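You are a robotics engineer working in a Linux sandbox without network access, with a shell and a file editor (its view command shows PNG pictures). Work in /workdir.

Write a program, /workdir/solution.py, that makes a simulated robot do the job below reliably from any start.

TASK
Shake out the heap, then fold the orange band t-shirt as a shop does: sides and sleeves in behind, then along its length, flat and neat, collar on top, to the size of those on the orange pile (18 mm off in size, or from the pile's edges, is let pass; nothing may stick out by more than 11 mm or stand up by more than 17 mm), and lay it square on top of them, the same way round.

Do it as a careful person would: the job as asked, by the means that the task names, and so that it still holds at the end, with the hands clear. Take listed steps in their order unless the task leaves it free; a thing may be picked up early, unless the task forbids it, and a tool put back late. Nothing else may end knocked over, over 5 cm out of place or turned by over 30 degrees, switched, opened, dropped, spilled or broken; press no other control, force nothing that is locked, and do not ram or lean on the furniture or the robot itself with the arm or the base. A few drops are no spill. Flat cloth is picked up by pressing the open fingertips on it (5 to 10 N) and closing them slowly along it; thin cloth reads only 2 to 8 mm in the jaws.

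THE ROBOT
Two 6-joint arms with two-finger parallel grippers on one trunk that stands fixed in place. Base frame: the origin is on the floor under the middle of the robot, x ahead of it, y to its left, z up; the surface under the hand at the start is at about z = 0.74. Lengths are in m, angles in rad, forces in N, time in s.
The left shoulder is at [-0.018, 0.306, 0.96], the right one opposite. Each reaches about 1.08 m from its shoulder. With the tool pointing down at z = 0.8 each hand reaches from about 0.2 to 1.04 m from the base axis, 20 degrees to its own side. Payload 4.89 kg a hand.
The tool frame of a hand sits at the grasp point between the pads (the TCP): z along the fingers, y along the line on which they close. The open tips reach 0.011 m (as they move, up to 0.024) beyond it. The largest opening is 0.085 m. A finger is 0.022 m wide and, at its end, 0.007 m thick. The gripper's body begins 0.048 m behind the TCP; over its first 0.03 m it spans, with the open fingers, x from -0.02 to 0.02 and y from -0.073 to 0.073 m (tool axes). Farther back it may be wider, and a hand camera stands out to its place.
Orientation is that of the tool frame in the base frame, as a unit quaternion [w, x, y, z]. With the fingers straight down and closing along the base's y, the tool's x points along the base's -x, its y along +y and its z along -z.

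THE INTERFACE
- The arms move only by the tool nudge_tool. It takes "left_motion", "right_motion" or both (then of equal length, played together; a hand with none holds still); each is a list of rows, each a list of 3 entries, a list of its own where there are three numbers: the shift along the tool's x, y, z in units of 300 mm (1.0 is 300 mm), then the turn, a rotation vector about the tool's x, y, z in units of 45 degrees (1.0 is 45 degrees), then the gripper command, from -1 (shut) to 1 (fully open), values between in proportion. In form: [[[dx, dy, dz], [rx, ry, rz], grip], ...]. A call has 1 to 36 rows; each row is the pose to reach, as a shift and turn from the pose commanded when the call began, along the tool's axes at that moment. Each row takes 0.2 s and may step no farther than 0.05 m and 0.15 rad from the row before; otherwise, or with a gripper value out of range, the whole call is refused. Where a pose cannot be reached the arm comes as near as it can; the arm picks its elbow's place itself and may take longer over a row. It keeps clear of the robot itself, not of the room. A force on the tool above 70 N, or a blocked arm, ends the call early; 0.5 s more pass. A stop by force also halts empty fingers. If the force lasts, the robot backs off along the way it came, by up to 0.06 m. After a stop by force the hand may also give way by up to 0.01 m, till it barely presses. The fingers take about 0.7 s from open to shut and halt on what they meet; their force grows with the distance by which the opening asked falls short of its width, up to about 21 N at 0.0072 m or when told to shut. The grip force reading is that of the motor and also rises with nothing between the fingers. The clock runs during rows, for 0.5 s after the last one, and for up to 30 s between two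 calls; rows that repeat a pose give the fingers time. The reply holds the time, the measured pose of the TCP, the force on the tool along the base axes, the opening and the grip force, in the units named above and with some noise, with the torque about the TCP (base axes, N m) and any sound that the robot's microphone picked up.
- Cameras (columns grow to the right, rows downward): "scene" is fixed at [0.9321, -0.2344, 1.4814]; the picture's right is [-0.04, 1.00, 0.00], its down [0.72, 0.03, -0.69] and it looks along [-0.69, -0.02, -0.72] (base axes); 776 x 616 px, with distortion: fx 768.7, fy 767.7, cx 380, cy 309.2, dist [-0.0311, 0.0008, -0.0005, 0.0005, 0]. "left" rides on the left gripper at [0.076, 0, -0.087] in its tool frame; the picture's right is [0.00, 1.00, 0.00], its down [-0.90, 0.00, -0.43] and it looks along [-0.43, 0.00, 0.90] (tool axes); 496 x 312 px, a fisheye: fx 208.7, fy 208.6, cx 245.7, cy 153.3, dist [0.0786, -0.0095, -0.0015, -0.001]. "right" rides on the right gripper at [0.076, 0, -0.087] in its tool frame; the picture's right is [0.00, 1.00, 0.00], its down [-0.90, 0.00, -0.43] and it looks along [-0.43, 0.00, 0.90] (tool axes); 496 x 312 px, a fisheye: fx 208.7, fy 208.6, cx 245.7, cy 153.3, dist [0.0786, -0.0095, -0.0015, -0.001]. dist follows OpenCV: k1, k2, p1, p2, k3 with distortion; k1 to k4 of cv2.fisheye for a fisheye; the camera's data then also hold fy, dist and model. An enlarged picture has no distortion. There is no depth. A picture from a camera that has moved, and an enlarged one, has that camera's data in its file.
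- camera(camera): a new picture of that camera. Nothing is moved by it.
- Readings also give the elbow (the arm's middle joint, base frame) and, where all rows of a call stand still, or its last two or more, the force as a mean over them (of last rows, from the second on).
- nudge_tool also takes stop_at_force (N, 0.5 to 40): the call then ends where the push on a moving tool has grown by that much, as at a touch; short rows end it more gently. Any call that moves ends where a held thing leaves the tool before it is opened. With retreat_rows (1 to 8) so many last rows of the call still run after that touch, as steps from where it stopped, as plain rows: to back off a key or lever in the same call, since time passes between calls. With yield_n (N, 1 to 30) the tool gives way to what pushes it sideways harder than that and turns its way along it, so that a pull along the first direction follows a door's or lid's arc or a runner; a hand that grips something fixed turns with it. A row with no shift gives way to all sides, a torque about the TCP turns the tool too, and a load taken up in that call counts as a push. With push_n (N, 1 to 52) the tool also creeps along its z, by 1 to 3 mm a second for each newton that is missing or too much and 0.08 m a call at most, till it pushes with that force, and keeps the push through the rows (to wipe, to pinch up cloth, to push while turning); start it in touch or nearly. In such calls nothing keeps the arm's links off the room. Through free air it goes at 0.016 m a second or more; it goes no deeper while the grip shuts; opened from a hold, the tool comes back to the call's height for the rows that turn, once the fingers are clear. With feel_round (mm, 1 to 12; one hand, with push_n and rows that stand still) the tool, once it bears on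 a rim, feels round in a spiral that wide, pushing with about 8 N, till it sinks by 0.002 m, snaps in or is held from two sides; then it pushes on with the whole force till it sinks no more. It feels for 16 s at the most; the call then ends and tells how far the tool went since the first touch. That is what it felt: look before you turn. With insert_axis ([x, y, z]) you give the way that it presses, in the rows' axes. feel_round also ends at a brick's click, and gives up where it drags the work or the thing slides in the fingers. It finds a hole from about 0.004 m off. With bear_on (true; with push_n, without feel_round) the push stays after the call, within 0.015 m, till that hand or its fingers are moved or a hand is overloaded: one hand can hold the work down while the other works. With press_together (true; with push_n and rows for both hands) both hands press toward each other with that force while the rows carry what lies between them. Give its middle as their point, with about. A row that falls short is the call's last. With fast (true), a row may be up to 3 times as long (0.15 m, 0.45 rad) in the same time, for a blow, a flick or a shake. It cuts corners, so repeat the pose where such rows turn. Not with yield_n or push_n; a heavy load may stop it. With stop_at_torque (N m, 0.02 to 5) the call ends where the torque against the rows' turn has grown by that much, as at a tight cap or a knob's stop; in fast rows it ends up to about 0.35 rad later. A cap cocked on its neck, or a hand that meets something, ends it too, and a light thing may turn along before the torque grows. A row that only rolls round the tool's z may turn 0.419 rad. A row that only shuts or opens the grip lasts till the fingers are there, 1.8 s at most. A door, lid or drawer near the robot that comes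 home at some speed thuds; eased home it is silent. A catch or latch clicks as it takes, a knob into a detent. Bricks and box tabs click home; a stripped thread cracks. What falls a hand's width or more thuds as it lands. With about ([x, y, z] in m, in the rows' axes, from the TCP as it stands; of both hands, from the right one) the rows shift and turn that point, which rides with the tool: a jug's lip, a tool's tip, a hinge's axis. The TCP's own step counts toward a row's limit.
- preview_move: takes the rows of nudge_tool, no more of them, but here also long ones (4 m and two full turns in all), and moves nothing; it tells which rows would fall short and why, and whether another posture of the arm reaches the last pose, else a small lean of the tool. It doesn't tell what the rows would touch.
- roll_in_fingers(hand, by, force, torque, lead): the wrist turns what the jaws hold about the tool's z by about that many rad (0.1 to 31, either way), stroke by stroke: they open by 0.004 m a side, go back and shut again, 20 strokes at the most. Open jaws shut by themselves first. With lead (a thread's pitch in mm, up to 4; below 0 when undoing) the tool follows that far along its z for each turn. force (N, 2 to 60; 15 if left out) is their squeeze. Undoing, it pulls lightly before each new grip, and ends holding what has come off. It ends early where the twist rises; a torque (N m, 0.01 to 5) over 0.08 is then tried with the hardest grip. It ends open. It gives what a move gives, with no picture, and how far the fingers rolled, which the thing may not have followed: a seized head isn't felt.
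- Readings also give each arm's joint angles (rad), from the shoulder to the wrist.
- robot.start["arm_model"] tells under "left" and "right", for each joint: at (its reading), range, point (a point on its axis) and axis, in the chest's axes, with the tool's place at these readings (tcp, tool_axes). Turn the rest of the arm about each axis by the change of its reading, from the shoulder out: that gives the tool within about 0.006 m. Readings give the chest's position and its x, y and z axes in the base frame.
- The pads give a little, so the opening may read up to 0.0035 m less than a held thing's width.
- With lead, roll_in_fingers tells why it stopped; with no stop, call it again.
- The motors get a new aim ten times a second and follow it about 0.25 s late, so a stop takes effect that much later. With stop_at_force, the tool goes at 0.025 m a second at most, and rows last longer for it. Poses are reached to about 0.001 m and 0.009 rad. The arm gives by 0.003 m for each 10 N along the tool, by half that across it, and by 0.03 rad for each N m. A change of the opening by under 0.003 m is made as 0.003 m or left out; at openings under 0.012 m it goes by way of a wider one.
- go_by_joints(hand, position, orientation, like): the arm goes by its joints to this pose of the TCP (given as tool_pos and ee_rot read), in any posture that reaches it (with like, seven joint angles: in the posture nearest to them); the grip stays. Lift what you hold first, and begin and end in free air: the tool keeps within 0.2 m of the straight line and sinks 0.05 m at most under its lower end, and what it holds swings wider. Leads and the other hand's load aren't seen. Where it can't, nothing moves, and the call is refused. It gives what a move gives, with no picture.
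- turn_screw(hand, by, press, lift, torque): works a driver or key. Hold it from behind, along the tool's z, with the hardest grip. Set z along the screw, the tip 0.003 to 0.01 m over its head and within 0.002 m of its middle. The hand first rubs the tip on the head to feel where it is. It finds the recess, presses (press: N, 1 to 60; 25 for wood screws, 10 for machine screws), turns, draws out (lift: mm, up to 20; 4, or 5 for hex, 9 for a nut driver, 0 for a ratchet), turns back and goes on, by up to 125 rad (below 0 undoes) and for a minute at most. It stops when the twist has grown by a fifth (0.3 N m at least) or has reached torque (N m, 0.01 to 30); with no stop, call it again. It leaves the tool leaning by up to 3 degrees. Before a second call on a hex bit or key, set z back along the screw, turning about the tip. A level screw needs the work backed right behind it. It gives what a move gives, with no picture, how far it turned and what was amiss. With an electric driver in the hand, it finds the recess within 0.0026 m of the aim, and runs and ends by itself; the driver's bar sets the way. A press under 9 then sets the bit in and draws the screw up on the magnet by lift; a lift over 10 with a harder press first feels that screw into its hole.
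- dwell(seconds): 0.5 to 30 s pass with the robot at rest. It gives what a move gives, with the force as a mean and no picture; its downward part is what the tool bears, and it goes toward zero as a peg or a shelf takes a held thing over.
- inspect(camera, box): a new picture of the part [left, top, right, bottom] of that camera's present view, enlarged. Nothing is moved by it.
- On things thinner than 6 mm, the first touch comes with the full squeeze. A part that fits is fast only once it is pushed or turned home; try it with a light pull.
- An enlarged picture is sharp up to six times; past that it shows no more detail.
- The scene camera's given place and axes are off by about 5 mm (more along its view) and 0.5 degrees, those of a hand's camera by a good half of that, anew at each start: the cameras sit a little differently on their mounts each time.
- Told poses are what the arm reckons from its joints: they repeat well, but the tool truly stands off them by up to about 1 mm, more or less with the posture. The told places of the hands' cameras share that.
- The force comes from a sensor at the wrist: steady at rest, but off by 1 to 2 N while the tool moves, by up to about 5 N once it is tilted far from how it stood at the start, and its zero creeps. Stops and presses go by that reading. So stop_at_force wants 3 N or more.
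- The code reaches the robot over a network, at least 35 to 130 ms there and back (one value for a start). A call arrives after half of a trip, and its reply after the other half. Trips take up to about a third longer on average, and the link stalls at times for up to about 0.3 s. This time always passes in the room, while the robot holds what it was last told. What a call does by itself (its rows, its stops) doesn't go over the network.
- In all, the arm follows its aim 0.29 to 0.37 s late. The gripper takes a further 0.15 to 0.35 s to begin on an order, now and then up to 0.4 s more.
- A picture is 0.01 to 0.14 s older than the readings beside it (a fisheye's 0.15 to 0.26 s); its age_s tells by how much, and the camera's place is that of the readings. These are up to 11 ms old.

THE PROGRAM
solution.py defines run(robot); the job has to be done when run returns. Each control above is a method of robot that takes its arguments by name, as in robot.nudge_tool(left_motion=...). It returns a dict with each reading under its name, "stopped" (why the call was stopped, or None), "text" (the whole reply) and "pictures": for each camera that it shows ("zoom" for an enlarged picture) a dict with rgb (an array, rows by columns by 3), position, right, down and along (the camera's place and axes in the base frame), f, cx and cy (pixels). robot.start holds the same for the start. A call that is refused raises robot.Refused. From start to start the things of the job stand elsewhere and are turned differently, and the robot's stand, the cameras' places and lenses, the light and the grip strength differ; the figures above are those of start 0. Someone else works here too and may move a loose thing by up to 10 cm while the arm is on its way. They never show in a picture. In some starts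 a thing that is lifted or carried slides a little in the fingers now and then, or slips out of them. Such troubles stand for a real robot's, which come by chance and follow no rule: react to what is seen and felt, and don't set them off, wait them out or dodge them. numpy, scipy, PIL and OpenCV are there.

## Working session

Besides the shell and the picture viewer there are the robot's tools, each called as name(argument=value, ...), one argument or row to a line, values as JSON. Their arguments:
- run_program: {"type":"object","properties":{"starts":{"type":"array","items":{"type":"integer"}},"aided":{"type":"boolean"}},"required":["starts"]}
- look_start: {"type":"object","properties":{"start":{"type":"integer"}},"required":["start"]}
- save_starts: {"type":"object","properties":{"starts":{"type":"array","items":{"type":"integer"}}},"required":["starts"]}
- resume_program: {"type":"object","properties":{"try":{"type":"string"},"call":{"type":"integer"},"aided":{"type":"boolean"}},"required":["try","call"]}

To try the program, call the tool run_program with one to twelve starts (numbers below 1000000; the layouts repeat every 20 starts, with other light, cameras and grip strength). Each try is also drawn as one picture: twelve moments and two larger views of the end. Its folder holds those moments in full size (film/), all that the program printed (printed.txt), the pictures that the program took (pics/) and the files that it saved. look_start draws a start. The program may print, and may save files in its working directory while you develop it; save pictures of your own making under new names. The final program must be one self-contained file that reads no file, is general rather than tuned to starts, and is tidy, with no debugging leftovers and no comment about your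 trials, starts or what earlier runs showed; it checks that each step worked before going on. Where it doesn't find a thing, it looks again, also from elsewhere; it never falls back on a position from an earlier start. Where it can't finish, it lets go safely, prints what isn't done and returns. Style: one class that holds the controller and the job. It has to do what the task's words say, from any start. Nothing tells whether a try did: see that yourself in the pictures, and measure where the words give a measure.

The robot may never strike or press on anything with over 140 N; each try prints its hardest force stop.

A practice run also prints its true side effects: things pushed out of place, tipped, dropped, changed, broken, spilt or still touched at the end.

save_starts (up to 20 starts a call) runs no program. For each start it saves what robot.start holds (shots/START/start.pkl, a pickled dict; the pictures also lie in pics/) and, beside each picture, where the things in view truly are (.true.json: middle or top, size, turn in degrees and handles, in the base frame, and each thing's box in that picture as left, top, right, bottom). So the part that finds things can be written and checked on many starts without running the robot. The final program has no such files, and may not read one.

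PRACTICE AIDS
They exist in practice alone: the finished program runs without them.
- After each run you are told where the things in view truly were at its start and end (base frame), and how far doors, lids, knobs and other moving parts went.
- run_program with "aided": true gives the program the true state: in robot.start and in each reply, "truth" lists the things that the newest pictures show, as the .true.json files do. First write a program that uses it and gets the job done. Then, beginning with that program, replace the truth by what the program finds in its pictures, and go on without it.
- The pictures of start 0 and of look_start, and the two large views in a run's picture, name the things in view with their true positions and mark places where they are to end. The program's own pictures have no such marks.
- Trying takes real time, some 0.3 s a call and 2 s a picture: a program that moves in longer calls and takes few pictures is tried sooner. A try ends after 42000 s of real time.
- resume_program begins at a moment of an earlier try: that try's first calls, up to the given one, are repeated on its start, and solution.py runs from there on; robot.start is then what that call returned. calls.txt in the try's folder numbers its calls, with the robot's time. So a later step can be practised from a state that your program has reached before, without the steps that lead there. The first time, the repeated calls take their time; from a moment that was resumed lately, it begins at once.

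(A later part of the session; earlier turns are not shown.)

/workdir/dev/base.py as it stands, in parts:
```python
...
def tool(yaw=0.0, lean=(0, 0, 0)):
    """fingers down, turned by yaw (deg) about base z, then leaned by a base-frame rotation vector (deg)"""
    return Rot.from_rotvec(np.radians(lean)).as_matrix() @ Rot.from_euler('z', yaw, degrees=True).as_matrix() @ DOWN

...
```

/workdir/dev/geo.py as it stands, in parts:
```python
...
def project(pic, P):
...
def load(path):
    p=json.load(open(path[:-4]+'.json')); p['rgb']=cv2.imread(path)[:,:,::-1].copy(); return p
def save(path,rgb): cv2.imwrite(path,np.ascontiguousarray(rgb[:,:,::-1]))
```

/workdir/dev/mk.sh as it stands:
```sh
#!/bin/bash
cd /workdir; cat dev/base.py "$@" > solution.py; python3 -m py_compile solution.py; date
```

run_program(
  starts=[21,22,23,24,25,26,27,28],
)

```text
start 21: the program ran to its end; ended at 9 s after 8 calls; force stops 0; side effects: kid tee is still touched; picture: runs/003_start21/film.png
truly, at the start (base frame, m): orange band t-shirt middle [0.501, -0.35, 0.775], its own corners (two of the hem, then the upper outer ends) [[0.582, -0.354, 0.742], [0.506, -0.373, 0.741], [0.484, -0.252, 0.741], [0.562, -0.423, 0.743]], the middle of its top edge [0.41, -0.297, 0.741], 17% lying open; folded orange t-shirt middle [0.45, -0.665, 0.771], turned -84.0 degrees; red patch lead middle [0.45, 0.045, 0.743]; folded orange t-shirt middle [0.462, -0.656, 0.75], turned -86.0 degrees; red patch plug middle [0.317, 0.031, 0.747], turned -100.0 degrees; red patch plug middle [0.317, 0.059, 0.747], turned -134.0 degrees; blue patch plug middle [0.317, -0.851, 0.747], turned -116.0 degrees; blue patch lead middle [0.45, -0.865, 0.743]; blue patch plug middle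 [0.317, -0.879, 0.747], turned -100.0 degrees
truly, at the end (base frame, m): orange band t-shirt middle [0.501, -0.351, 0.773], its own corners (two of the hem, then the upper outer ends) [[0.582, -0.354, 0.742], [0.506, -0.373, 0.741], [0.484, -0.252, 0.741], [0.562, -0.423, 0.743]], the middle of its top edge [0.41, -0.297, 0.741], 17% lying open; folded orange t-shirt middle [0.462, -0.656, 0.75], turned -86.0 degrees; folded orange t-shirt middle [0.45, -0.665, 0.771], turned -84.0 degrees; red patch lead middle [0.45, 0.045, 0.743]; red patch plug middle [0.317, 0.059, 0.747], turned -134.0 degrees; red patch plug middle [0.317, 0.031, 0.747], turned -100.0 degrees
begin 1798449786.3642132 /workdir/runs/003_start21 2
[   4.6s] t=1.8 go stop=None l [0.45, 0.101, 1.099] F[-0.1, -0.5, 0.0] w0.0852 | r [0.531, -0.64, 1.059] F[1.0, 1.2, -0.6] w0.0852
     ["left joints allow a turn about the tool's z of: [3.491, -2.618]", "right joints allow a turn about the tool's z of: [3.491, -2.443]"]
[   6.8s] t=1.8 pic right stop=None l [0.45, 0.101, 1.099] F[-0.1, -0.5, 0.0] w0.0852 | r [0.531, -0.64, 1.059] F[1.0, 1.2, -0.6] w0.0852
     ['taken']
[   9.0s] t=1.8 pic right stop=None l [0.45, 0.101, 1.099] F[-0.1, -0.5, 0.0] w0.0852 | r [0.531, -0.64, 1.059] F[1.0, 1.2, -0.6] w0.0852
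     ['1.91 times; it has an f, cx and cy of its own']
[  16.5s] t=4.9 go stop=None l [0.45, 0.1, 1.099] F[-0.4, 0.1, -0.3] w0.0852 | r [0.58, -0.331, 1.061] F[1.3, 1.1, -0.5] w0.0852
     ["right joints allow a turn about the tool's z of: [2.967, -2.967]"]
[  18.1s] t=4.9 pic right stop=None l [0.45, 0.1, 1.099] F[-0.4, 0.1, -0.3] w0.0852 | r [0.58, -0.331, 1.061] F[1.3, 1.1, -0.5] w0.0852
     ['taken']
[  19.5s] t=4.9 pic right stop=None l [0.45, 0.1, 1.099] F[-0.4, 0.1, -0.3] w0.0852 | r [0.58, -0.331, 1.061] F[1.3, 1.1, -0.5] w0.0852
     ['1.91 times; it has an f, cx and cy of its own']
[  72.4s] t=7.9 go stop=None l [0.45, 0.1, 1.099] F[-0.1, 0.5, 0.1] w0.0852 | r [0.51, -0.339, 0.84] F[-0.3, -0.2, 0.3] w0.0852
     ["right joints allow a turn about the tool's z of: [3.142, -2.793]"]
[ 114.7s] t=9.1 go stop=None l [0.45, 0.1, 1.099] F[-0.4, 0.4, 0.2] w0.0852 | r [0.51, -0.34, 0.825] F[-0.2, 0.2, 0.7] w0.0852
     ["right joints allow a turn about the tool's z of: [3.142, -2.793]"]
end 1798449901.0786095

start 22: the program ran to its end; ended at 7 s after 8 calls; force stops 0; side effects: kid tee is still touched; picture: runs/003_start22/film.png
truly, at the start (base frame, m): orange band t-shirt middle [0.519, -0.33, 0.775], its own corners (two of the hem, then the upper outer ends) [[0.438, -0.325, 0.742], [0.514, -0.307, 0.741], [0.536, -0.428, 0.741], [0.458, -0.257, 0.743]], the middle of its top edge [0.61, -0.382, 0.741], 17% lying open; folded orange t-shirt middle [0.438, -0.624, 0.771], turned -90.0 degrees; folded orange t-shirt middle [0.447, -0.621, 0.75], turned -93.0 degrees; red patch lead middle [0.45, 0.046, 0.743]; red patch plug middle [0.317, 0.031, 0.747], turned -100.0 degrees; red patch plug middle [0.317, 0.059, 0.747], turned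 -134.0 degrees
truly, at the end (base frame, m): orange band t-shirt middle [0.518, -0.328, 0.773], its own corners (two of the hem, then the upper outer ends) [[0.438, -0.325, 0.742], [0.514, -0.307, 0.741], [0.536, -0.428, 0.741], [0.458, -0.257, 0.743]], the middle of its top edge [0.61, -0.382, 0.742], 17% lying open; folded orange t-shirt middle [0.447, -0.621, 0.75], turned -93.0 degrees; folded orange t-shirt middle [0.438, -0.624, 0.771], turned -90.0 degrees; red patch lead middle [0.45, 0.046, 0.743]; red patch plug middle [0.317, 0.059, 0.747], turned -134.0 degrees; red patch plug middle [0.317, 0.031, 0.747], turned -100.0 degrees
begin 1798449784.5815241 /workdir/runs/003_start22 2
[   4.6s] t=1.8 go stop=None l [0.45, 0.1, 1.1] F[0.3, -0.9, 0.8] w0.0852 | r [0.53, -0.64, 1.06] F[-1.2, -3.0, 1.5] w0.0852
     ["left joints allow a turn about the tool's z of: [3.491, -2.618]", "right joints allow a turn about the tool's z of: [3.491, -2.443]"]
[   6.5s] t=1.8 pic right stop=None l [0.45, 0.1, 1.1] F[0.3, -0.9, 0.8] w0.0852 | r [0.53, -0.64, 1.06] F[-1.2, -3.0, 1.5] w0.0852
     ['taken']
[   8.6s] t=1.8 pic right stop=None l [0.45, 0.1, 1.1] F[0.3, -0.9, 0.8] w0.0852 | r [0.53, -0.64, 1.06] F[-1.2, -3.0, 1.5] w0.0852
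     ['1.91 times; it has an f, cx and cy of its own']
[  14.2s] t=4.2 go stop=None l [0.45, 0.1, 1.1] F[0.8, -1.3, 0.9] w0.0852 | r [0.58, -0.329, 1.06] F[0.1, -4.0, 1.3] w0.0852
     ["right joints allow a turn about the tool's z of: [2.967, -2.967]"]
[  16.2s] t=4.2 pic right stop=None l [0.45, 0.1, 1.1] F[0.8, -1.3, 0.9] w0.0852 | r [0.58, -0.329, 1.06] F[0.1, -4.0, 1.3] w0.0852
     ['taken']
[  17.8s] t=4.2 pic right stop=None l [0.45, 0.1, 1.1] F[0.8, -1.3, 0.9] w0.0852 | r [0.58, -0.329, 1.06] F[0.1, -4.0, 1.3] w0.0852
     ['1.91 times; it has an f, cx and cy of its own']
[  40.6s] t=6.4 go stop=None l [0.45, 0.1, 1.1] F[1.0, -1.0, 0.6] w0.0852 | r [0.509, -0.34, 0.84] F[0.1, -0.5, 0.9] w0.0852
     ["right joints allow a turn about the tool's z of: [3.142, -2.793]"]
[  78.6s] t=7.3 go stop=None l [0.45, 0.1, 1.1] F[1.1, -0.6, 0.6] w0.0852 | r [0.51, -0.341, 0.824] F[-0.2, 0.2, 1.3] w0.0852
     ["right joints allow a turn about the tool's z of: [3.142, -2.793]"]
end 1798449863.2264235

start 23: the program ran to its end; ended at 7 s after 8 calls; force stops 0; side effects: kid tee is still touched; picture: runs/003_start23/film.png
truly, at the start (base frame, m): orange band t-shirt middle [0.519, -0.33, 0.775], its own corners (two of the hem, then the upper outer ends) [[0.438, -0.325, 0.742], [0.514, -0.307, 0.741], [0.536, -0.428, 0.741], [0.458, -0.257, 0.743]], the middle of its top edge [0.61, -0.382, 0.741], 17% lying open; folded orange t-shirt middle [0.45, -0.651, 0.771], turned -73.0 degrees; folded orange t-shirt middle [0.46, -0.638, 0.75], turned -75.0 degrees; red patch lead middle [0.45, 0.046, 0.743]; red patch plug middle [0.317, 0.031, 0.747], turned -100.0 degrees; red patch plug middle [0.317, 0.059, 0.747], turned -134.0 degrees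; blue patch plug middle [0.317, -0.851, 0.747], turned -116.0 degrees; blue patch lead middle [0.451, -0.865, 0.743]; blue patch plug middle [0.317, -0.879, 0.747], turned -100.0 degrees; yellow patch plug middle [0.657, -0.781, 0.747], turned -101.0 degrees
truly, at the end (base frame, m): orange band t-shirt middle [0.518, -0.329, 0.773], its own corners (two of the hem, then the upper outer ends) [[0.438, -0.325, 0.742], [0.514, -0.307, 0.741], [0.536, -0.428, 0.741], [0.458, -0.257, 0.743]], the middle of its top edge [0.611, -0.382, 0.742], 17% lying open; folded orange t-shirt middle [0.46, -0.638, 0.75], turned -75.0 degrees; folded orange t-shirt middle [0.45, -0.651, 0.771], turned -73.0 degrees; red patch lead middle [0.45, 0.046, 0.743]; red patch plug middle [0.317, 0.059, 0.747], turned -134.0 degrees; red patch plug middle [0.317, 0.031, 0.747], turned -100.0 degrees
begin 1798449743.1758652 /workdir/runs/003_start23 2
[   3.4s] t=1.6 go stop=None l [0.45, 0.1, 1.1] F[0.2, -0.2, -0.6] w0.0853 | r [0.53, -0.64, 1.06] F[-0.2, 1.4, -1.0] w0.0853
     ["left joints allow a turn about the tool's z of: [3.491, -2.618]", "right joints allow a turn about the tool's z of: [3.491, -2.443]"]
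[   5.4s] t=1.6 pic right stop=None l [0.45, 0.1, 1.1] F[0.2, -0.2, -0.6] w0.0853 | r [0.53, -0.64, 1.06] F[-0.2, 1.4, -1.0] w0.0853
     ['taken']
[   7.3s] t=1.6 pic right stop=None l [0.45, 0.1, 1.1] F[0.2, -0.2, -0.6] w0.0853 | r [0.53, -0.64, 1.06] F[-0.2, 1.4, -1.0] w0.0853
     ['1.91 times; it has an f, cx and cy of its own']
[  12.6s] t=3.9 go stop=None l [0.45, 0.1, 1.1] F[0.4, 0.0, -0.9] w0.0853 | r [0.58, -0.33, 1.061] F[-0.3, 1.3, -0.8] w0.0853
     ["right joints allow a turn about the tool's z of: [2.967, -2.967]"]
[  14.2s] t=3.9 pic right stop=None l [0.45, 0.1, 1.1] F[0.4, 0.0, -0.9] w0.0853 | r [0.58, -0.33, 1.061] F[-0.3, 1.3, -0.8] w0.0853
     ['taken']
[  15.6s] t=3.9 pic right stop=None l [0.45, 0.1, 1.1] F[0.4, 0.0, -0.9] w0.0853 | r [0.58, -0.33, 1.061] F[-0.3, 1.3, -0.8] w0.0853
     ['1.91 times; it has an f, cx and cy of its own']
[  36.6s] t=6.1 go stop=None l [0.45, 0.099, 1.1] F[0.2, -0.4, -1.0] w0.0853 | r [0.51, -0.339, 0.84] F[0.1, 0.2, 0.4] w0.0853
     ["right joints allow a turn about the tool's z of: [3.142, -2.793]"]
[  73.9s] t=7.0 go stop=None l [0.45, 0.099, 1.1] F[0.3, -0.2, -0.3] w0.0853 | r [0.51, -0.34, 0.825] F[0.1, -0.3, 0.5] w0.0853
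     ["right joints allow a turn about the tool's z of: [3.142, -2.793]"]
end 1798449817.0498128

start 24: the program ran to its end; ended at 9 s after 8 calls; force stops 0; side effects: kid tee is still touched; picture: runs/003_start24/film.png
truly, at the start (base frame, m): orange band t-shirt middle [0.502, -0.35, 0.775], its own corners (two of the hem, then the upper outer ends) [[0.582, -0.354, 0.742], [0.506, -0.373, 0.741], [0.485, -0.252, 0.741], [0.562, -0.423, 0.743]], the middle of its top edge [0.41, -0.297, 0.741], 17% lying open; folded orange t-shirt middle [0.48, -0.649, 0.771], turned -79.0 degrees; folded orange t-shirt middle [0.491, -0.637, 0.75], turned -81.0 degrees; red patch lead middle [0.45, 0.046, 0.743]; red patch plug middle [0.317, 0.031, 0.747], turned -100.0 degrees; red patch plug middle [0.317, 0.059, 0.747], turned -134.0 degrees
truly, at the end (base frame, m): orange band t-shirt middle [0.501, -0.351, 0.773], its own corners (two of the hem, then the upper outer ends) [[0.582, -0.354, 0.742], [0.506, -0.372, 0.741], [0.485, -0.252, 0.741], [0.562, -0.423, 0.743]], the middle of its top edge [0.41, -0.297, 0.742], 17% lying open; folded orange t-shirt middle [0.491, -0.637, 0.75], turned -81.0 degrees; folded orange t-shirt middle [0.48, -0.649, 0.771], turned -79.0 degrees; red patch lead middle [0.45, 0.046, 0.743]; red patch plug middle [0.317, 0.059, 0.747], turned -134.0 degrees; red patch plug middle [0.317, 0.031, 0.747], turned -100.0 degrees
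begin 1798449740.631562 /workdir/runs/003_start24 2
[   4.3s] t=2.3 go stop=None l [0.45, 0.1, 1.1] F[0.2, 0.0, 0.1] w0.0853 | r [0.53, -0.64, 1.061] F[0.1, 0.2, -2.2] w0.0853
     ["left joints allow a turn about the tool's z of: [3.491, -2.618]", "right joints allow a turn about the tool's z of: [3.491, -2.443]"]
[   6.4s] t=2.3 pic right stop=None l [0.45, 0.1, 1.1] F[0.2, 0.0, 0.1] w0.0853 | r [0.53, -0.64, 1.061] F[0.1, 0.2, -2.2] w0.0853
     ['taken']
[   8.3s] t=2.3 pic right stop=None l [0.45, 0.1, 1.1] F[0.2, 0.0, 0.1] w0.0853 | r [0.53, -0.64, 1.061] F[0.1, 0.2, -2.2] w0.0853
     ['1.91 times; it has an f, cx and cy of its own']
[  15.2s] t=5.5 go stop=None l [0.45, 0.1, 1.1] F[-0.2, -0.1, -0.2] w0.0853 | r [0.579, -0.329, 1.058] F[0.2, 0.0, -2.4] w0.0853
     ["right joints allow a turn about the tool's z of: [2.967, -2.967]"]
[  17.7s] t=5.5 pic right stop=None l [0.45, 0.1, 1.1] F[-0.2, -0.1, -0.2] w0.0853 | r [0.579, -0.329, 1.058] F[0.2, 0.0, -2.4] w0.0853
     ['taken']
[  19.1s] t=5.5 pic right stop=None l [0.45, 0.1, 1.1] F[-0.2, -0.1, -0.2] w0.0853 | r [0.579, -0.329, 1.058] F[0.2, 0.0, -2.4] w0.0853
     ['1.91 times; it has an f, cx and cy of its own']
[  36.2s] t=7.6 go stop=None l [0.45, 0.1, 1.1] F[0.3, -0.1, 0.1] w0.0853 | r [0.508, -0.341, 0.841] F[0.8, 0.2, 0.2] w0.0853
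     ["right joints allow a turn about the tool's z of: [3.142, -2.793]"]
[  68.9s] t=8.5 go stop=None l [0.45, 0.1, 1.1] F[0.1, 0.3, 0.1] w0.0853 | r [0.51, -0.341, 0.824] F[0.8, -0.2, -0.1] w0.0853
     ["right joints allow a turn about the tool's z of: [3.142, -2.793]"]
end 1798449809.5181077

start 25: the program ran to its end; ended at 10 s after 8 calls; force stops 0; side effects: kid tee is still touched; picture: runs/003_start25/film.png
truly, at the start (base frame, m): orange band t-shirt middle [0.502, -0.35, 0.775], its own corners (two of the hem, then the upper outer ends) [[0.582, -0.354, 0.742], [0.506, -0.373, 0.741], [0.485, -0.252, 0.741], [0.562, -0.423, 0.743]], the middle of its top edge [0.41, -0.297, 0.741], 17% lying open; folded orange t-shirt middle [0.482, -0.614, 0.771], turned -102.0 degrees; folded orange t-shirt middle [0.492, -0.617, 0.75], turned -104.0 degrees; red patch lead middle [0.45, 0.046, 0.743]; red patch plug middle [0.317, 0.031, 0.747], turned -100.0 degrees; red patch plug middle [0.317, 0.059, 0.747], turned -134.0 degrees; blue patch plug middle [0.317, -0.851, 0.747], turned -116.0 degrees; blue patch lead middle [0.451, -0.865, 0.743]; blue patch plug middle [0.317, -0.879, 0.747], turned -100.0 degrees
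truly, at the end (base frame, m): orange band t-shirt middle [0.501, -0.351, 0.773], its own corners (two of the hem, then the upper outer ends) [[0.582, -0.354, 0.742], [0.506, -0.373, 0.741], [0.485, -0.252, 0.741], [0.562, -0.423, 0.743]], the middle of its top edge [0.41, -0.297, 0.741], 17% lying open; folded orange t-shirt middle [0.492, -0.617, 0.75], turned -104.0 degrees; folded orange t-shirt middle [0.482, -0.614, 0.771], turned -102.0 degrees; red patch lead middle [0.45, 0.046, 0.743]; red patch plug middle [0.317, 0.059, 0.747], turned -134.0 degrees; red patch plug middle [0.317, 0.031, 0.747], turned -100.0 degrees
begin 1798449739.9106054 /workdir/runs/003_start25 2
[   4.8s] t=2.5 go stop=None l [0.449, 0.1, 1.1] F[-0.2, -0.6, -0.1] w0.0853 | r [0.528, -0.641, 1.061] F[-0.5, -0.2, 0.9] w0.0853
     ["left joints allow a turn about the tool's z of: [3.491, -2.618]", "right joints allow a turn about the tool's z of: [3.491, -2.443]"]
[   6.6s] t=2.5 pic right stop=None l [0.449, 0.1, 1.1] F[-0.2, -0.6, -0.1] w0.0853 | r [0.528, -0.641, 1.061] F[-0.5, -0.2, 0.9] w0.0853
     ['taken']
[   8.3s] t=2.5 pic right stop=None l [0.449, 0.1, 1.1] F[-0.2, -0.6, -0.1] w0.0853 | r [0.528, -0.641, 1.061] F[-0.5, -0.2, 0.9] w0.0853
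     ['1.91 times; it has an f, cx and cy of its own']
[  15.9s] t=5.8 go stop=None l [0.449, 0.1, 1.1] F[0.4, -0.1, 0.1] w0.0853 | r [0.581, -0.33, 1.059] F[-0.8, -0.2, 1.0] w0.0853
     ["right joints allow a turn about the tool's z of: [2.967, -2.967]"]
[  18.3s] t=5.8 pic right stop=None l [0.449, 0.1, 1.1] F[0.4, -0.1, 0.1] w0.0853 | r [0.581, -0.33, 1.059] F[-0.8, -0.2, 1.0] w0.0853
     ['taken']
[  19.4s] t=5.8 pic right stop=None l [0.449, 0.1, 1.1] F[0.4, -0.1, 0.1] w0.0853 | r [0.581, -0.33, 1.059] F[-0.8, -0.2, 1.0] w0.0853
     ['1.91 times; it has an f, cx and cy of its own']
[  36.1s] t=7.9 go stop=None l [0.449, 0.1, 1.1] F[-0.2, -0.7, 0.1] w0.0853 | r [0.51, -0.338, 0.84] F[0.3, 0.1, -0.5] w0.0853
     ["right joints allow a turn about the tool's z of: [3.142, -2.793]"]
[  99.2s] t=9.6 go stop=None l [0.449, 0.1, 1.1] F[0.1, -0.4, 0.2] w0.0853 | r [0.511, -0.34, 0.825] F[0.5, -0.1, -0.6] w0.0853
     ["right joints allow a turn about the tool's z of: [3.142, -2.793]"]
end 1798449839.0699728

start 26: the program ran to its end; ended at 7 s after 8 calls; force stops 0; side effects: kid tee is still touched; picture: runs/003_start26/film.png
truly, at the start (base frame, m): orange band t-shirt middle [0.502, -0.35, 0.775], its own corners (two of the hem, then the upper outer ends) [[0.582, -0.354, 0.742], [0.506, -0.373, 0.741], [0.485, -0.252, 0.741], [0.562, -0.423, 0.743]], the middle of its top edge [0.41, -0.297, 0.741], 17% lying open; folded orange t-shirt middle [0.476, -0.624, 0.771], turned -110.0 degrees; folded orange t-shirt middle [0.486, -0.622, 0.75], turned -112.0 degrees; red patch lead middle [0.45, 0.046, 0.743]; red patch plug middle [0.317, 0.031, 0.747], turned -100.0 degrees; red patch plug middle [0.317, 0.059, 0.747], turned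 -134.0 degrees; yellow patch plug middle [0.657, -0.781, 0.747], turned -101.0 degrees; blue patch lead middle [0.451, -0.865, 0.743]; blue patch plug middle [0.317, -0.851, 0.747], turned -116.0 degrees; yellow patch plug middle [0.657, -0.809, 0.747], turned -167.0 degrees; blue patch plug middle [0.317, -0.879, 0.747], turned -100.0 degrees; green patch plug middle [0.657, -0.846, 0.747], turned -127.0 degrees
truly, at the end (base frame, m): orange band t-shirt middle [0.501, -0.351, 0.773], its own corners (two of the hem, then the upper outer ends) [[0.582, -0.354, 0.742], [0.506, -0.372, 0.741], [0.485, -0.252, 0.741], [0.562, -0.423, 0.743]], the middle of its top edge [0.41, -0.297, 0.741], 17% lying open; folded orange t-shirt middle [0.476, -0.624, 0.771], turned -110.0 degrees; folded orange t-shirt middle [0.486, -0.622, 0.75], turned -112.0 degrees; red patch lead middle [0.45, 0.046, 0.743]; red patch plug middle [0.317, 0.059, 0.747], turned -134.0 degrees; red patch plug middle [0.317, 0.031, 0.747], turned -100.0 degrees
begin 1798449742.3817935 /workdir/runs/003_start26 2
[   3.6s] t=1.7 go stop=None l [0.45, 0.1, 1.1] F[0.0, 0.7, 0.3] w0.0853 | r [0.53, -0.64, 1.06] F[-0.2, 0.6, -1.4] w0.0853
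     ["left joints allow a turn about the tool's z of: [3.491, -2.618]", "right joints allow a turn about the tool's z of: [3.491, -2.443]"]
[   5.3s] t=1.7 pic right stop=None l [0.45, 0.1, 1.1] F[0.0, 0.7, 0.3] w0.0853 | r [0.53, -0.64, 1.06] F[-0.2, 0.6, -1.4] w0.0853
     ['taken']
[   7.1s] t=1.7 pic right stop=None l [0.45, 0.1, 1.1] F[0.0, 0.7, 0.3] w0.0853 | r [0.53, -0.64, 1.06] F[-0.2, 0.6, -1.4] w0.0853
     ['1.91 times; it has an f, cx and cy of its own']
[  12.8s] t=4.0 go stop=None l [0.45, 0.1, 1.1] F[0.1, -0.8, 0.2] w0.0853 | r [0.579, -0.329, 1.059] F[0.3, -0.2, -0.8] w0.0853
     ["right joints allow a turn about the tool's z of: [2.967, -2.967]"]
[  14.2s] t=4.0 pic right stop=None l [0.45, 0.1, 1.1] F[0.1, -0.8, 0.2] w0.0853 | r [0.579, -0.329, 1.059] F[0.3, -0.2, -0.8] w0.0853
     ['taken']
[  15.5s] t=4.0 pic right stop=None l [0.45, 0.1, 1.1] F[0.1, -0.8, 0.2] w0.0853 | r [0.579, -0.329, 1.059] F[0.3, -0.2, -0.8] w0.0853
     ['1.91 times; it has an f, cx and cy of its own']
[  29.7s] t=6.0 go stop=None l [0.45, 0.1, 1.1] F[0.2, -0.9, 0.1] w0.0853 | r [0.51, -0.341, 0.84] F[0.1, 0.4, 0.0] w0.0853
     ["right joints allow a turn about the tool's z of: [3.142, -2.793]"]
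[  62.3s] t=6.9 go stop=None l [0.45, 0.1, 1.1] F[0.6, -0.6, 0.1] w0.0853 | r [0.51, -0.34, 0.824] F[-0.3, 0.2, 0.1] w0.0853
     ["right joints allow a turn about the tool's z of: [3.142, -2.793]"]
end 1798449804.677661

start 27: the program ran to its end; ended at 10 s after 8 calls; force stops 0; side effects: kid tee is still touched; picture: runs/003_start27/film.png
truly, at the start (base frame, m): orange band t-shirt middle [0.502, -0.35, 0.775], its own corners (two of the hem, then the upper outer ends) [[0.582, -0.354, 0.742], [0.506, -0.373, 0.741], [0.485, -0.252, 0.741], [0.562, -0.423, 0.743]], the middle of its top edge [0.41, -0.297, 0.741], 17% lying open; red patch lead middle [0.45, 0.046, 0.743]; folded orange t-shirt middle [0.44, -0.639, 0.771], turned -86.0 degrees; folded orange t-shirt middle [0.451, -0.631, 0.75], turned -88.0 degrees; red patch plug middle [0.317, 0.031, 0.747], turned -100.0 degrees; red patch plug middle [0.317, 0.059, 0.747], turned -134.0 degrees
truly, at the end (base frame, m): orange band t-shirt middle [0.501, -0.351, 0.773], its own corners (two of the hem, then the upper outer ends) [[0.582, -0.354, 0.742], [0.506, -0.373, 0.741], [0.485, -0.252, 0.741], [0.562, -0.423, 0.743]], the middle of its top edge [0.41, -0.297, 0.741], 17% lying open; folded orange t-shirt middle [0.451, -0.631, 0.75], turned -88.0 degrees; folded orange t-shirt middle [0.44, -0.639, 0.771], turned -86.0 degrees; red patch lead middle [0.45, 0.046, 0.743]; red patch plug middle [0.317, 0.059, 0.747], turned -134.0 degrees; red patch plug middle [0.317, 0.031, 0.747], turned -100.0 degrees
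begin 1798449740.9353907 /workdir/runs/003_start27 2
[   3.6s] t=1.9 go stop=None l [0.45, 0.1, 1.1] F[0.6, -0.2, -1.1] w0.0851 | r [0.53, -0.64, 1.059] F[0.7, 0.4, 0.5] w0.0851
     ["left joints allow a turn about the tool's z of: [3.316, -2.618]", "right joints allow a turn about the tool's z of: [3.491, -2.443]"]
[   5.5s] t=1.9 pic right stop=None l [0.45, 0.1, 1.1] F[0.6, -0.2, -1.1] w0.0851 | r [0.53, -0.64, 1.059] F[0.7, 0.4, 0.5] w0.0851
     ['taken']
[   7.4s] t=1.9 pic right stop=None l [0.45, 0.1, 1.1] F[0.6, -0.2, -1.1] w0.0851 | r [0.53, -0.64, 1.059] F[0.7, 0.4, 0.5] w0.0851
     ['1.91 times; it has an f, cx and cy of its own']
[  15.1s] t=5.3 go stop=None l [0.45, 0.1, 1.1] F[0.9, -0.3, 0.2] w0.0851 | r [0.58, -0.33, 1.062] F[0.2, -0.3, 0.8] w0.0851
     ["right joints allow a turn about the tool's z of: [3.142, -2.967]"]
[  17.7s] t=5.3 pic right stop=None l [0.45, 0.1, 1.1] F[0.9, -0.3, 0.2] w0.0851 | r [0.58, -0.33, 1.062] F[0.2, -0.3, 0.8] w0.0851
     ['taken']
[  19.0s] t=5.3 pic right stop=None l [0.45, 0.1, 1.1] F[0.9, -0.3, 0.2] w0.0851 | r [0.58, -0.33, 1.062] F[0.2, -0.3, 0.8] w0.0851
     ['1.91 times; it has an f, cx and cy of its own']
[  65.1s] t=8.5 go stop=None l [0.45, 0.1, 1.1] F[-0.3, -0.4, -0.4] w0.0851 | r [0.511, -0.34, 0.839] F[-0.2, 0.4, 0.4] w0.0851
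     ["right joints allow a turn about the tool's z of: [3.142, -2.793]"]
[ 104.2s] t=9.5 go stop=None l [0.45, 0.1, 1.1] F[0.5, -0.1, -0.2] w0.0851 | r [0.51, -0.34, 0.825] F[-0.9, 0.7, 0.3] w0.0851
     ["right joints allow a turn about the tool's z of: [3.142, -2.793]"]
end 1798449845.1658597

start 28: the program ran to its end; ended at 7 s after 8 calls; force stops 0; side effects: kid tee is still touched; picture: runs/003_start28/film.png
truly, at the start (base frame, m): orange band t-shirt middle [0.502, -0.35, 0.775], its own corners (two of the hem, then the upper outer ends) [[0.582, -0.354, 0.742], [0.506, -0.373, 0.741], [0.485, -0.252, 0.741], [0.562, -0.423, 0.743]], the middle of its top edge [0.41, -0.297, 0.741], 17% lying open; folded orange t-shirt middle [0.446, -0.633, 0.771], turned -106.0 degrees; folded orange t-shirt middle [0.456, -0.634, 0.75], turned -108.0 degrees; red patch plug middle [0.317, 0.031, 0.747], turned -100.0 degrees; red patch plug middle [0.317, 0.059, 0.747], turned -134.0 degrees; red patch lead middle [0.45, 0.046, 0.743]
truly, at the end (base frame, m): orange band t-shirt middle [0.501, -0.351, 0.773], its own corners (two of the hem, then the upper outer ends) [[0.582, -0.354, 0.742], [0.506, -0.372, 0.741], [0.485, -0.252, 0.741], [0.562, -0.423, 0.743]], the middle of its top edge [0.41, -0.297, 0.741], 17% lying open; folded orange t-shirt middle [0.456, -0.634, 0.75], turned -108.0 degrees; folded orange t-shirt middle [0.446, -0.633, 0.771], turned -106.0 degrees; red patch lead middle [0.45, 0.046, 0.743]; red patch plug middle [0.317, 0.059, 0.747], turned -134.0 degrees; red patch plug middle [0.317, 0.031, 0.747], turned -100.0 degrees
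begin 1798449740.7509673 /workdir/runs/003_start28 2
[   3.0s] t=1.5 go stop=None l [0.45, 0.1, 1.1] F[-0.1, -0.3, 0.3] w0.0851 | r [0.53, -0.64, 1.06] F[0.4, -0.5, -0.3] w0.0851
     ["left joints allow a turn about the tool's z of: [3.491, -2.618]", "right joints allow a turn about the tool's z of: [3.491, -2.443]"]
[   4.9s] t=1.5 pic right stop=None l [0.45, 0.1, 1.1] F[-0.1, -0.3, 0.3] w0.0851 | r [0.53, -0.64, 1.06] F[0.4, -0.5, -0.3] w0.0851
     ['taken']
[   6.6s] t=1.5 pic right stop=None l [0.45, 0.1, 1.1] F[-0.1, -0.3, 0.3] w0.0851 | r [0.53, -0.64, 1.06] F[0.4, -0.5, -0.3] w0.0851
     ['1.91 times; it has an f, cx and cy of its own']
[  11.8s] t=3.9 go stop=None l [0.45, 0.1, 1.1] F[-0.4, -0.2, 0.2] w0.0851 | r [0.581, -0.33, 1.059] F[0.5, -1.6, -0.8] w0.0851
     ["right joints allow a turn about the tool's z of: [2.967, -2.967]"]
[  13.7s] t=3.9 pic right stop=None l [0.45, 0.1, 1.1] F[-0.4, -0.2, 0.2] w0.0851 | r [0.581, -0.33, 1.059] F[0.5, -1.6, -0.8] w0.0851
     ['taken']
[  15.1s] t=3.9 pic right stop=None l [0.45, 0.1, 1.1] F[-0.4, -0.2, 0.2] w0.0851 | r [0.581, -0.33, 1.059] F[0.5, -1.6, -0.8] w0.0851
     ['1.91 times; it has an f, cx and cy of its own']
[  29.8s] t=6.1 go stop=None l [0.45, 0.1, 1.1] F[-0.2, 0.0, 0.2] w0.0851 | r [0.509, -0.34, 0.84] F[0.7, -0.1, 0.7] w0.0851
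     ["right joints allow a turn about the tool's z of: [3.142, -2.793]"]
[  63.4s] t=7.0 go stop=None l [0.45, 0.1, 1.1] F[-0.1, -0.3, 0.0] w0.0851 | r [0.51, -0.34, 0.825] F[0.2, 0.0, 0.8] w0.0851
     ["right joints allow a turn about the tool's z of: [3.142, -2.793]"]
end 1798449804.1274765
```

```bash
cd /workdir; grep -h -E "^(begin|end)" runs/*start2?/printed.txt; grep "^\[" runs/*start21/printed.txt | cut -c1-50
```

```text
begin 1798449786.3642132 /workdir/runs/003_start21 2
end 1798449901.0786095
begin 1798449784.5815241 /workdir/runs/003_start22 2
end 1798449863.2264235
begin 1798449743.1758652 /workdir/runs/003_start23 2
end 1798449817.0498128
begin 1798449740.631562 /workdir/runs/003_start24 2
end 1798449809.5181077
begin 1798449739.9106054 /workdir/runs/003_start25 2
end 1798449839.0699728
begin 1798449742.3817935 /workdir/runs/003_start26 2
end 1798449804.677661
begin 1798449740.9353907 /workdir/runs/003_start27 2
end 1798449845.1658597
begin 1798449740.7509673 /workdir/runs/003_start28 2
end 1798449804.1274765
[   4.6s] t=1.8 go stop=None l [0.45, 0.101, 1.099
[   6.8s] t=1.8 pic right stop=None l [0.45, 0.101
[   9.0s] t=1.8 pic right stop=None l [0.45, 0.101
[  16.5s] t=4.9 go stop=None l [0.45, 0.1, 1.099] 
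[  18.1s] t=4.9 pic right stop=None l [0.45, 0.1, 
[  19.5s] t=4.9 pic right stop=None l [0.45, 0.1, 
[  72.4s] t=7.9 go stop=None l [0.45, 0.1, 1.099] 
[ 114.7s] t=9.1 go stop=None l [0.45, 0.1, 1.099] 
```

```bash
cd /workdir/dev
ls ../runs/003_start21/pics | tr '\n' ' '; python3 -c "
from geo import *
import glob
rows=[]
for k in (1,3):
    ims=[]
    for s in (21,24,26,28):
        f=sorted(glob.glob(f'../runs/003_start{s}/pics/*zoom.png'))[k//2]
        ims.append(load(f)['rgb'])
    rows.append(np.hstack(ims))
save('o.png',np.vstack(rows))
for i in range(20):
    s=pickle.load(open(f'../shots/{i}/start.pkl','rb')); p=s['pictures']['right']
    T=json.load(open(f'../shots/{i}/pics/000_right.true.json'))['things']
    c=[t for t in T if 'folded' in t['name']][0]; a=np.radians(c['yaw']+90); d=np.array([np.cos(a),np.sin(a),0]); n=np.array([-d[1],d[0],0])
    def col(P):
        u=project(p,P).astype(int); return np.median(p['rgb'][max(u[1]-2,0):u[1]+3,u[0]-2:u[0]+3].reshape(-1,3),0).astype(int)
    A=col(np.array(c['centre'])+0.04*d+0.06*n); W=col([0.7,-0.5,0.74]); W2=col([0.45,-0.1,0.74])
    print(i,A,np.round(A[1]/A[0],2),W,np.round(W[1]/W[0],2),W2,np.round(W2[1]/W2[0],2))
"
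```

```text
000_left.json 000_left.png 000_right.json 000_right.png 000_scene.json 000_scene.png 002_right.json 002_right.png 003_zoom.json 003_zoom.png 005_right.json 005_right.png 006_zoom.json 006_zoom.png 0 [210 105  55] 0.5 [242 196 134] 0.81 [211 162 106] 0.77
1 [250 136  71] 0.54 [255 213 140] 0.84 [252 192 119] 0.76
2 [159  76  35] 0.48 [207 157  98] 0.76 [136 101  61] 0.74
3 [255 146  79] 0.57 [255 228 154] 0.89 [222 180 120] 0.81
4 [252 137  73] 0.54 [255 203 133] 0.8 [237 181 114] 0.76
5 [255 154  91] 0.6 [255 232 168] 0.91 [243 201 142] 0.83
6 [255 142  77] 0.56 [254 219 149] 0.86 [252 190 122] 0.75
7 [240 134  74] 0.56 [247 213 152] 0.86 [235 191 131] 0.81
8 [247 127  66] 0.51 [255 215 149] 0.84 [181 134  86] 0.74
9 [176  83  37] 0.47 [253 208 136] 0.82 [232 180 111] 0.78
10 [255 157  91] 0.62 [255 234 162] 0.92 [255 210 138] 0.82
11 [223 123  65] 0.55 [226 187 127] 0.83 [190 152 102] 0.8
12 [227 129  71] 0.57 [233 199 135] 0.85 [220 169 107] 0.77
13 [255 156  90] 0.61 [255 226 156] 0.89 [253 199 129] 0.79
14 [255 174  95] 0.68 [255 255 173] 1.0 [255 238 151] 0.93
15 [226 122  67] 0.54 [236 190 129] 0.81 [189 140  89] 0.74
16 [255 144  82] 0.56 [255 219 147] 0.86 [245 186 121] 0.76
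17 [234 150  97] 0.64 [233 216 161] 0.93 [233 201 143] 0.86
18 [162  74  33] 0.46 [236 177 111] 0.75 [210 157  96] 0.75
19 [255 144  78] 0.56 [255 216 147] 0.85 [205 154  96] 0.75
```

View /workdir/dev/o.png

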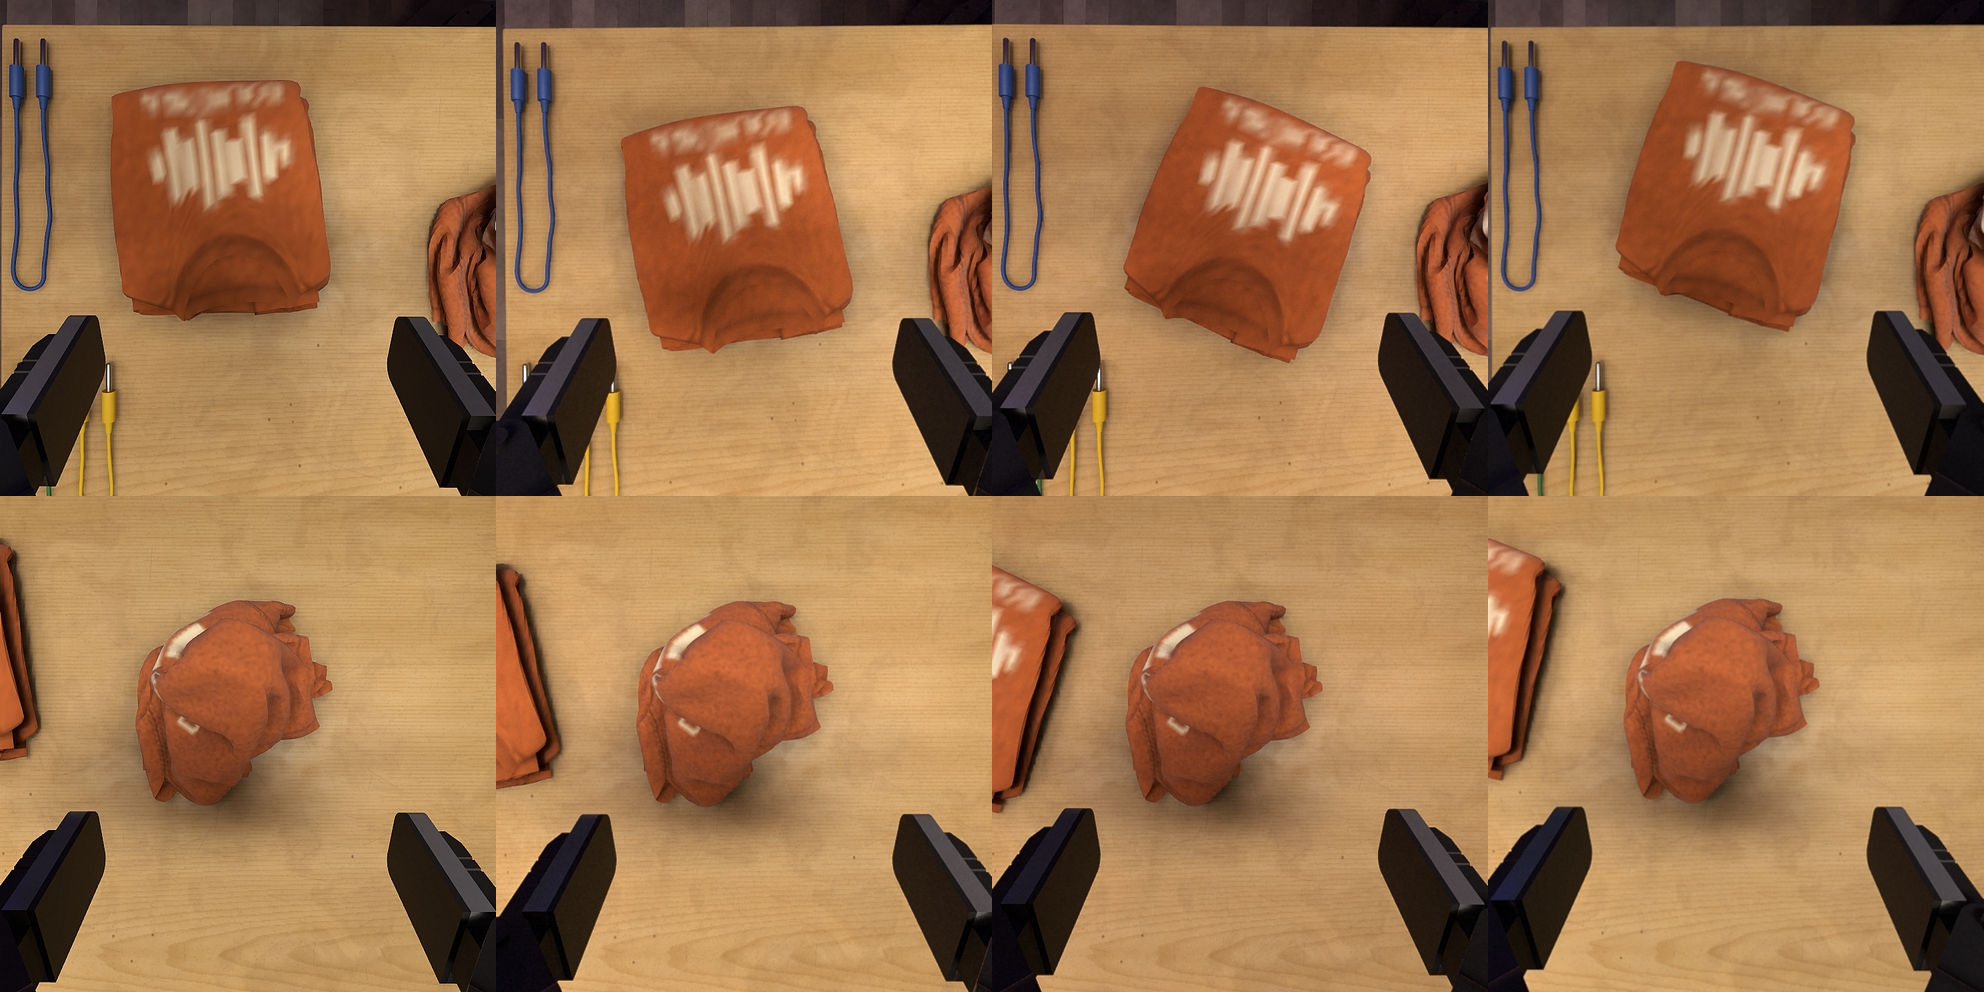

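```bash
cd /workdir/dev; cat > kin.py <<'EOF'
import numpy as np
from scipy.spatial.transform import Rotation as Rot
SIDE={'left':1,'right':-1}
RANGE=np.array([[-2.967,2.967],[-1.658,1.955],[0.035,2.862],[-1.152,4.765],[-2.967,2.967],[-3.054,3.054]])
def ik(h,p,R):
    """joint angles (6) and link points; None when out of reach"""
    s=SIDE[h]; base=np.array([0.06,0.42*s,0.96]); z=R[:,2]; w=np.asarray(p)-0.242*z-base
    r=np.hypot(w[0],w[1])
    if r<0.14: return None
    az=np.arctan2(w[1],w[0])+s*np.arcsin(0.134/r)
    d=np.array([np.cos(az),np.sin(az),0]); n=np.array([-d[1],d[0],0])
    a=np.cross(z,n); 
    if np.linalg.norm(a)<1e-6: return None
    a/=np.linalg.norm(a)
    v=w-0.1*a; u,hh=v@d,v[2]; L=np.hypot(u,hh)
    c=(L*L-0.425**2-0.392**2)/(2*0.425*0.392)
    if abs(c)>1: return None
    q3=np.arccos(c); q2=np.arctan2(u,hh)-np.arctan2(0.392*np.sin(q3),0.425+0.392*np.cos(q3))
    q4=(q2+q3+np.pi/2-np.arctan2(a@d,a[2]))
    q4=(q4+1.3)%(2*np.pi)-1.3
    q5=np.arccos(np.clip(-s*(z@n),-1,1))
    q6=-s*np.arctan2(-R[:,1]@a*-1,-R[:,0]@a)*-1
    el=base+0.425*(np.sin(q2)*d+np.cos(q2)*np.array([0,0,1]))
    pts=dict(base=base,sh=base-s*0.138*n,el1=el-s*0.138*n,el2=el-s*0.007*n,w1=base+u*d+[0,0,hh]-s*0.007*n,w2=base+v,w3=base+w,tcp=np.asarray(p))
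    return np.array([-s*az,q2,q3,q4,q5,q6]),pts
EOF
python3 -c "
from kin import *; import pickle
for i in (0,4,9):
  s=pickle.load(open(f'../shots/{i}/start.pkl','rb'))
  for h in SIDE:
    w,x,y,z=s[h+'_ee_rot']; q,p=ik(h,s[h+'_tool_pos'],Rot.from_quat([x,y,z,w]).as_matrix()); print(np.round(q,3),s[h+'_joint angles'],np.round(p['el2'],3),s[h+'_elbow'])
from base import tool
print(np.round(ik('left',(0.55,0.2,1.1),tool(-90,(-100,0,0)))[0],2),np.round(ik('left',(0.55,0.2,1.1),tool(-90))[0],2), ik('right',(0.581,-0.255,1.412),tool())[0])
"
```

```text
[ 0.602  0.243  1.367  1.608  1.57  -0.604] [0.602, 0.243, 0.0, 1.367, 1.607, 1.571, 0.604] [0.14  0.356 1.373] [0.1401, 0.3561, 1.3721]
[-0.526 -0.179  2.045  1.868  1.572  0.528] [-0.525, -0.18, 0.0, 2.044, 1.868, 1.571, -0.527] [-0.002 -0.376  1.378] [-0.0021, -0.3761, 1.378]
[ 0.754  0.184  1.473  1.657  1.571 -0.754] [0.754, 0.183, 0.0, 1.473, 1.658, 1.571, 0.754] [0.112 0.362 1.378] [0.1121, 0.3622, 1.3779]
[-0.611 -0.48   2.203  1.723  1.571  0.611] [-0.613, -0.482, 0.0, 2.203, 1.721, 1.571, -0.613] [-0.097 -0.302  1.337] [-0.0971, -0.301, 1.337]
[ 0.513  0.382  1.268  1.65   1.571 -0.513] [0.513, 0.382, 0.0, 1.267, 1.649, 1.571, 0.513] [0.195 0.336 1.354] [0.195, 0.336, 1.3539]
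[-0.765 -0.044  1.866  1.825  1.571  0.767] [-0.766, -0.044, 0.0, 1.866, 1.824, 1.571, -0.766] [ 0.051 -0.402  1.385] [0.0509, -0.402, 1.3851]
[-0.31  0.45  1.66  0.01  0.36 -2.65] [0.17 0.07 1.61 1.68 1.57 1.4 ] [ 0.05898439  0.51539395  0.08154269  0.59693664  1.57079633 -0.05898439]
```

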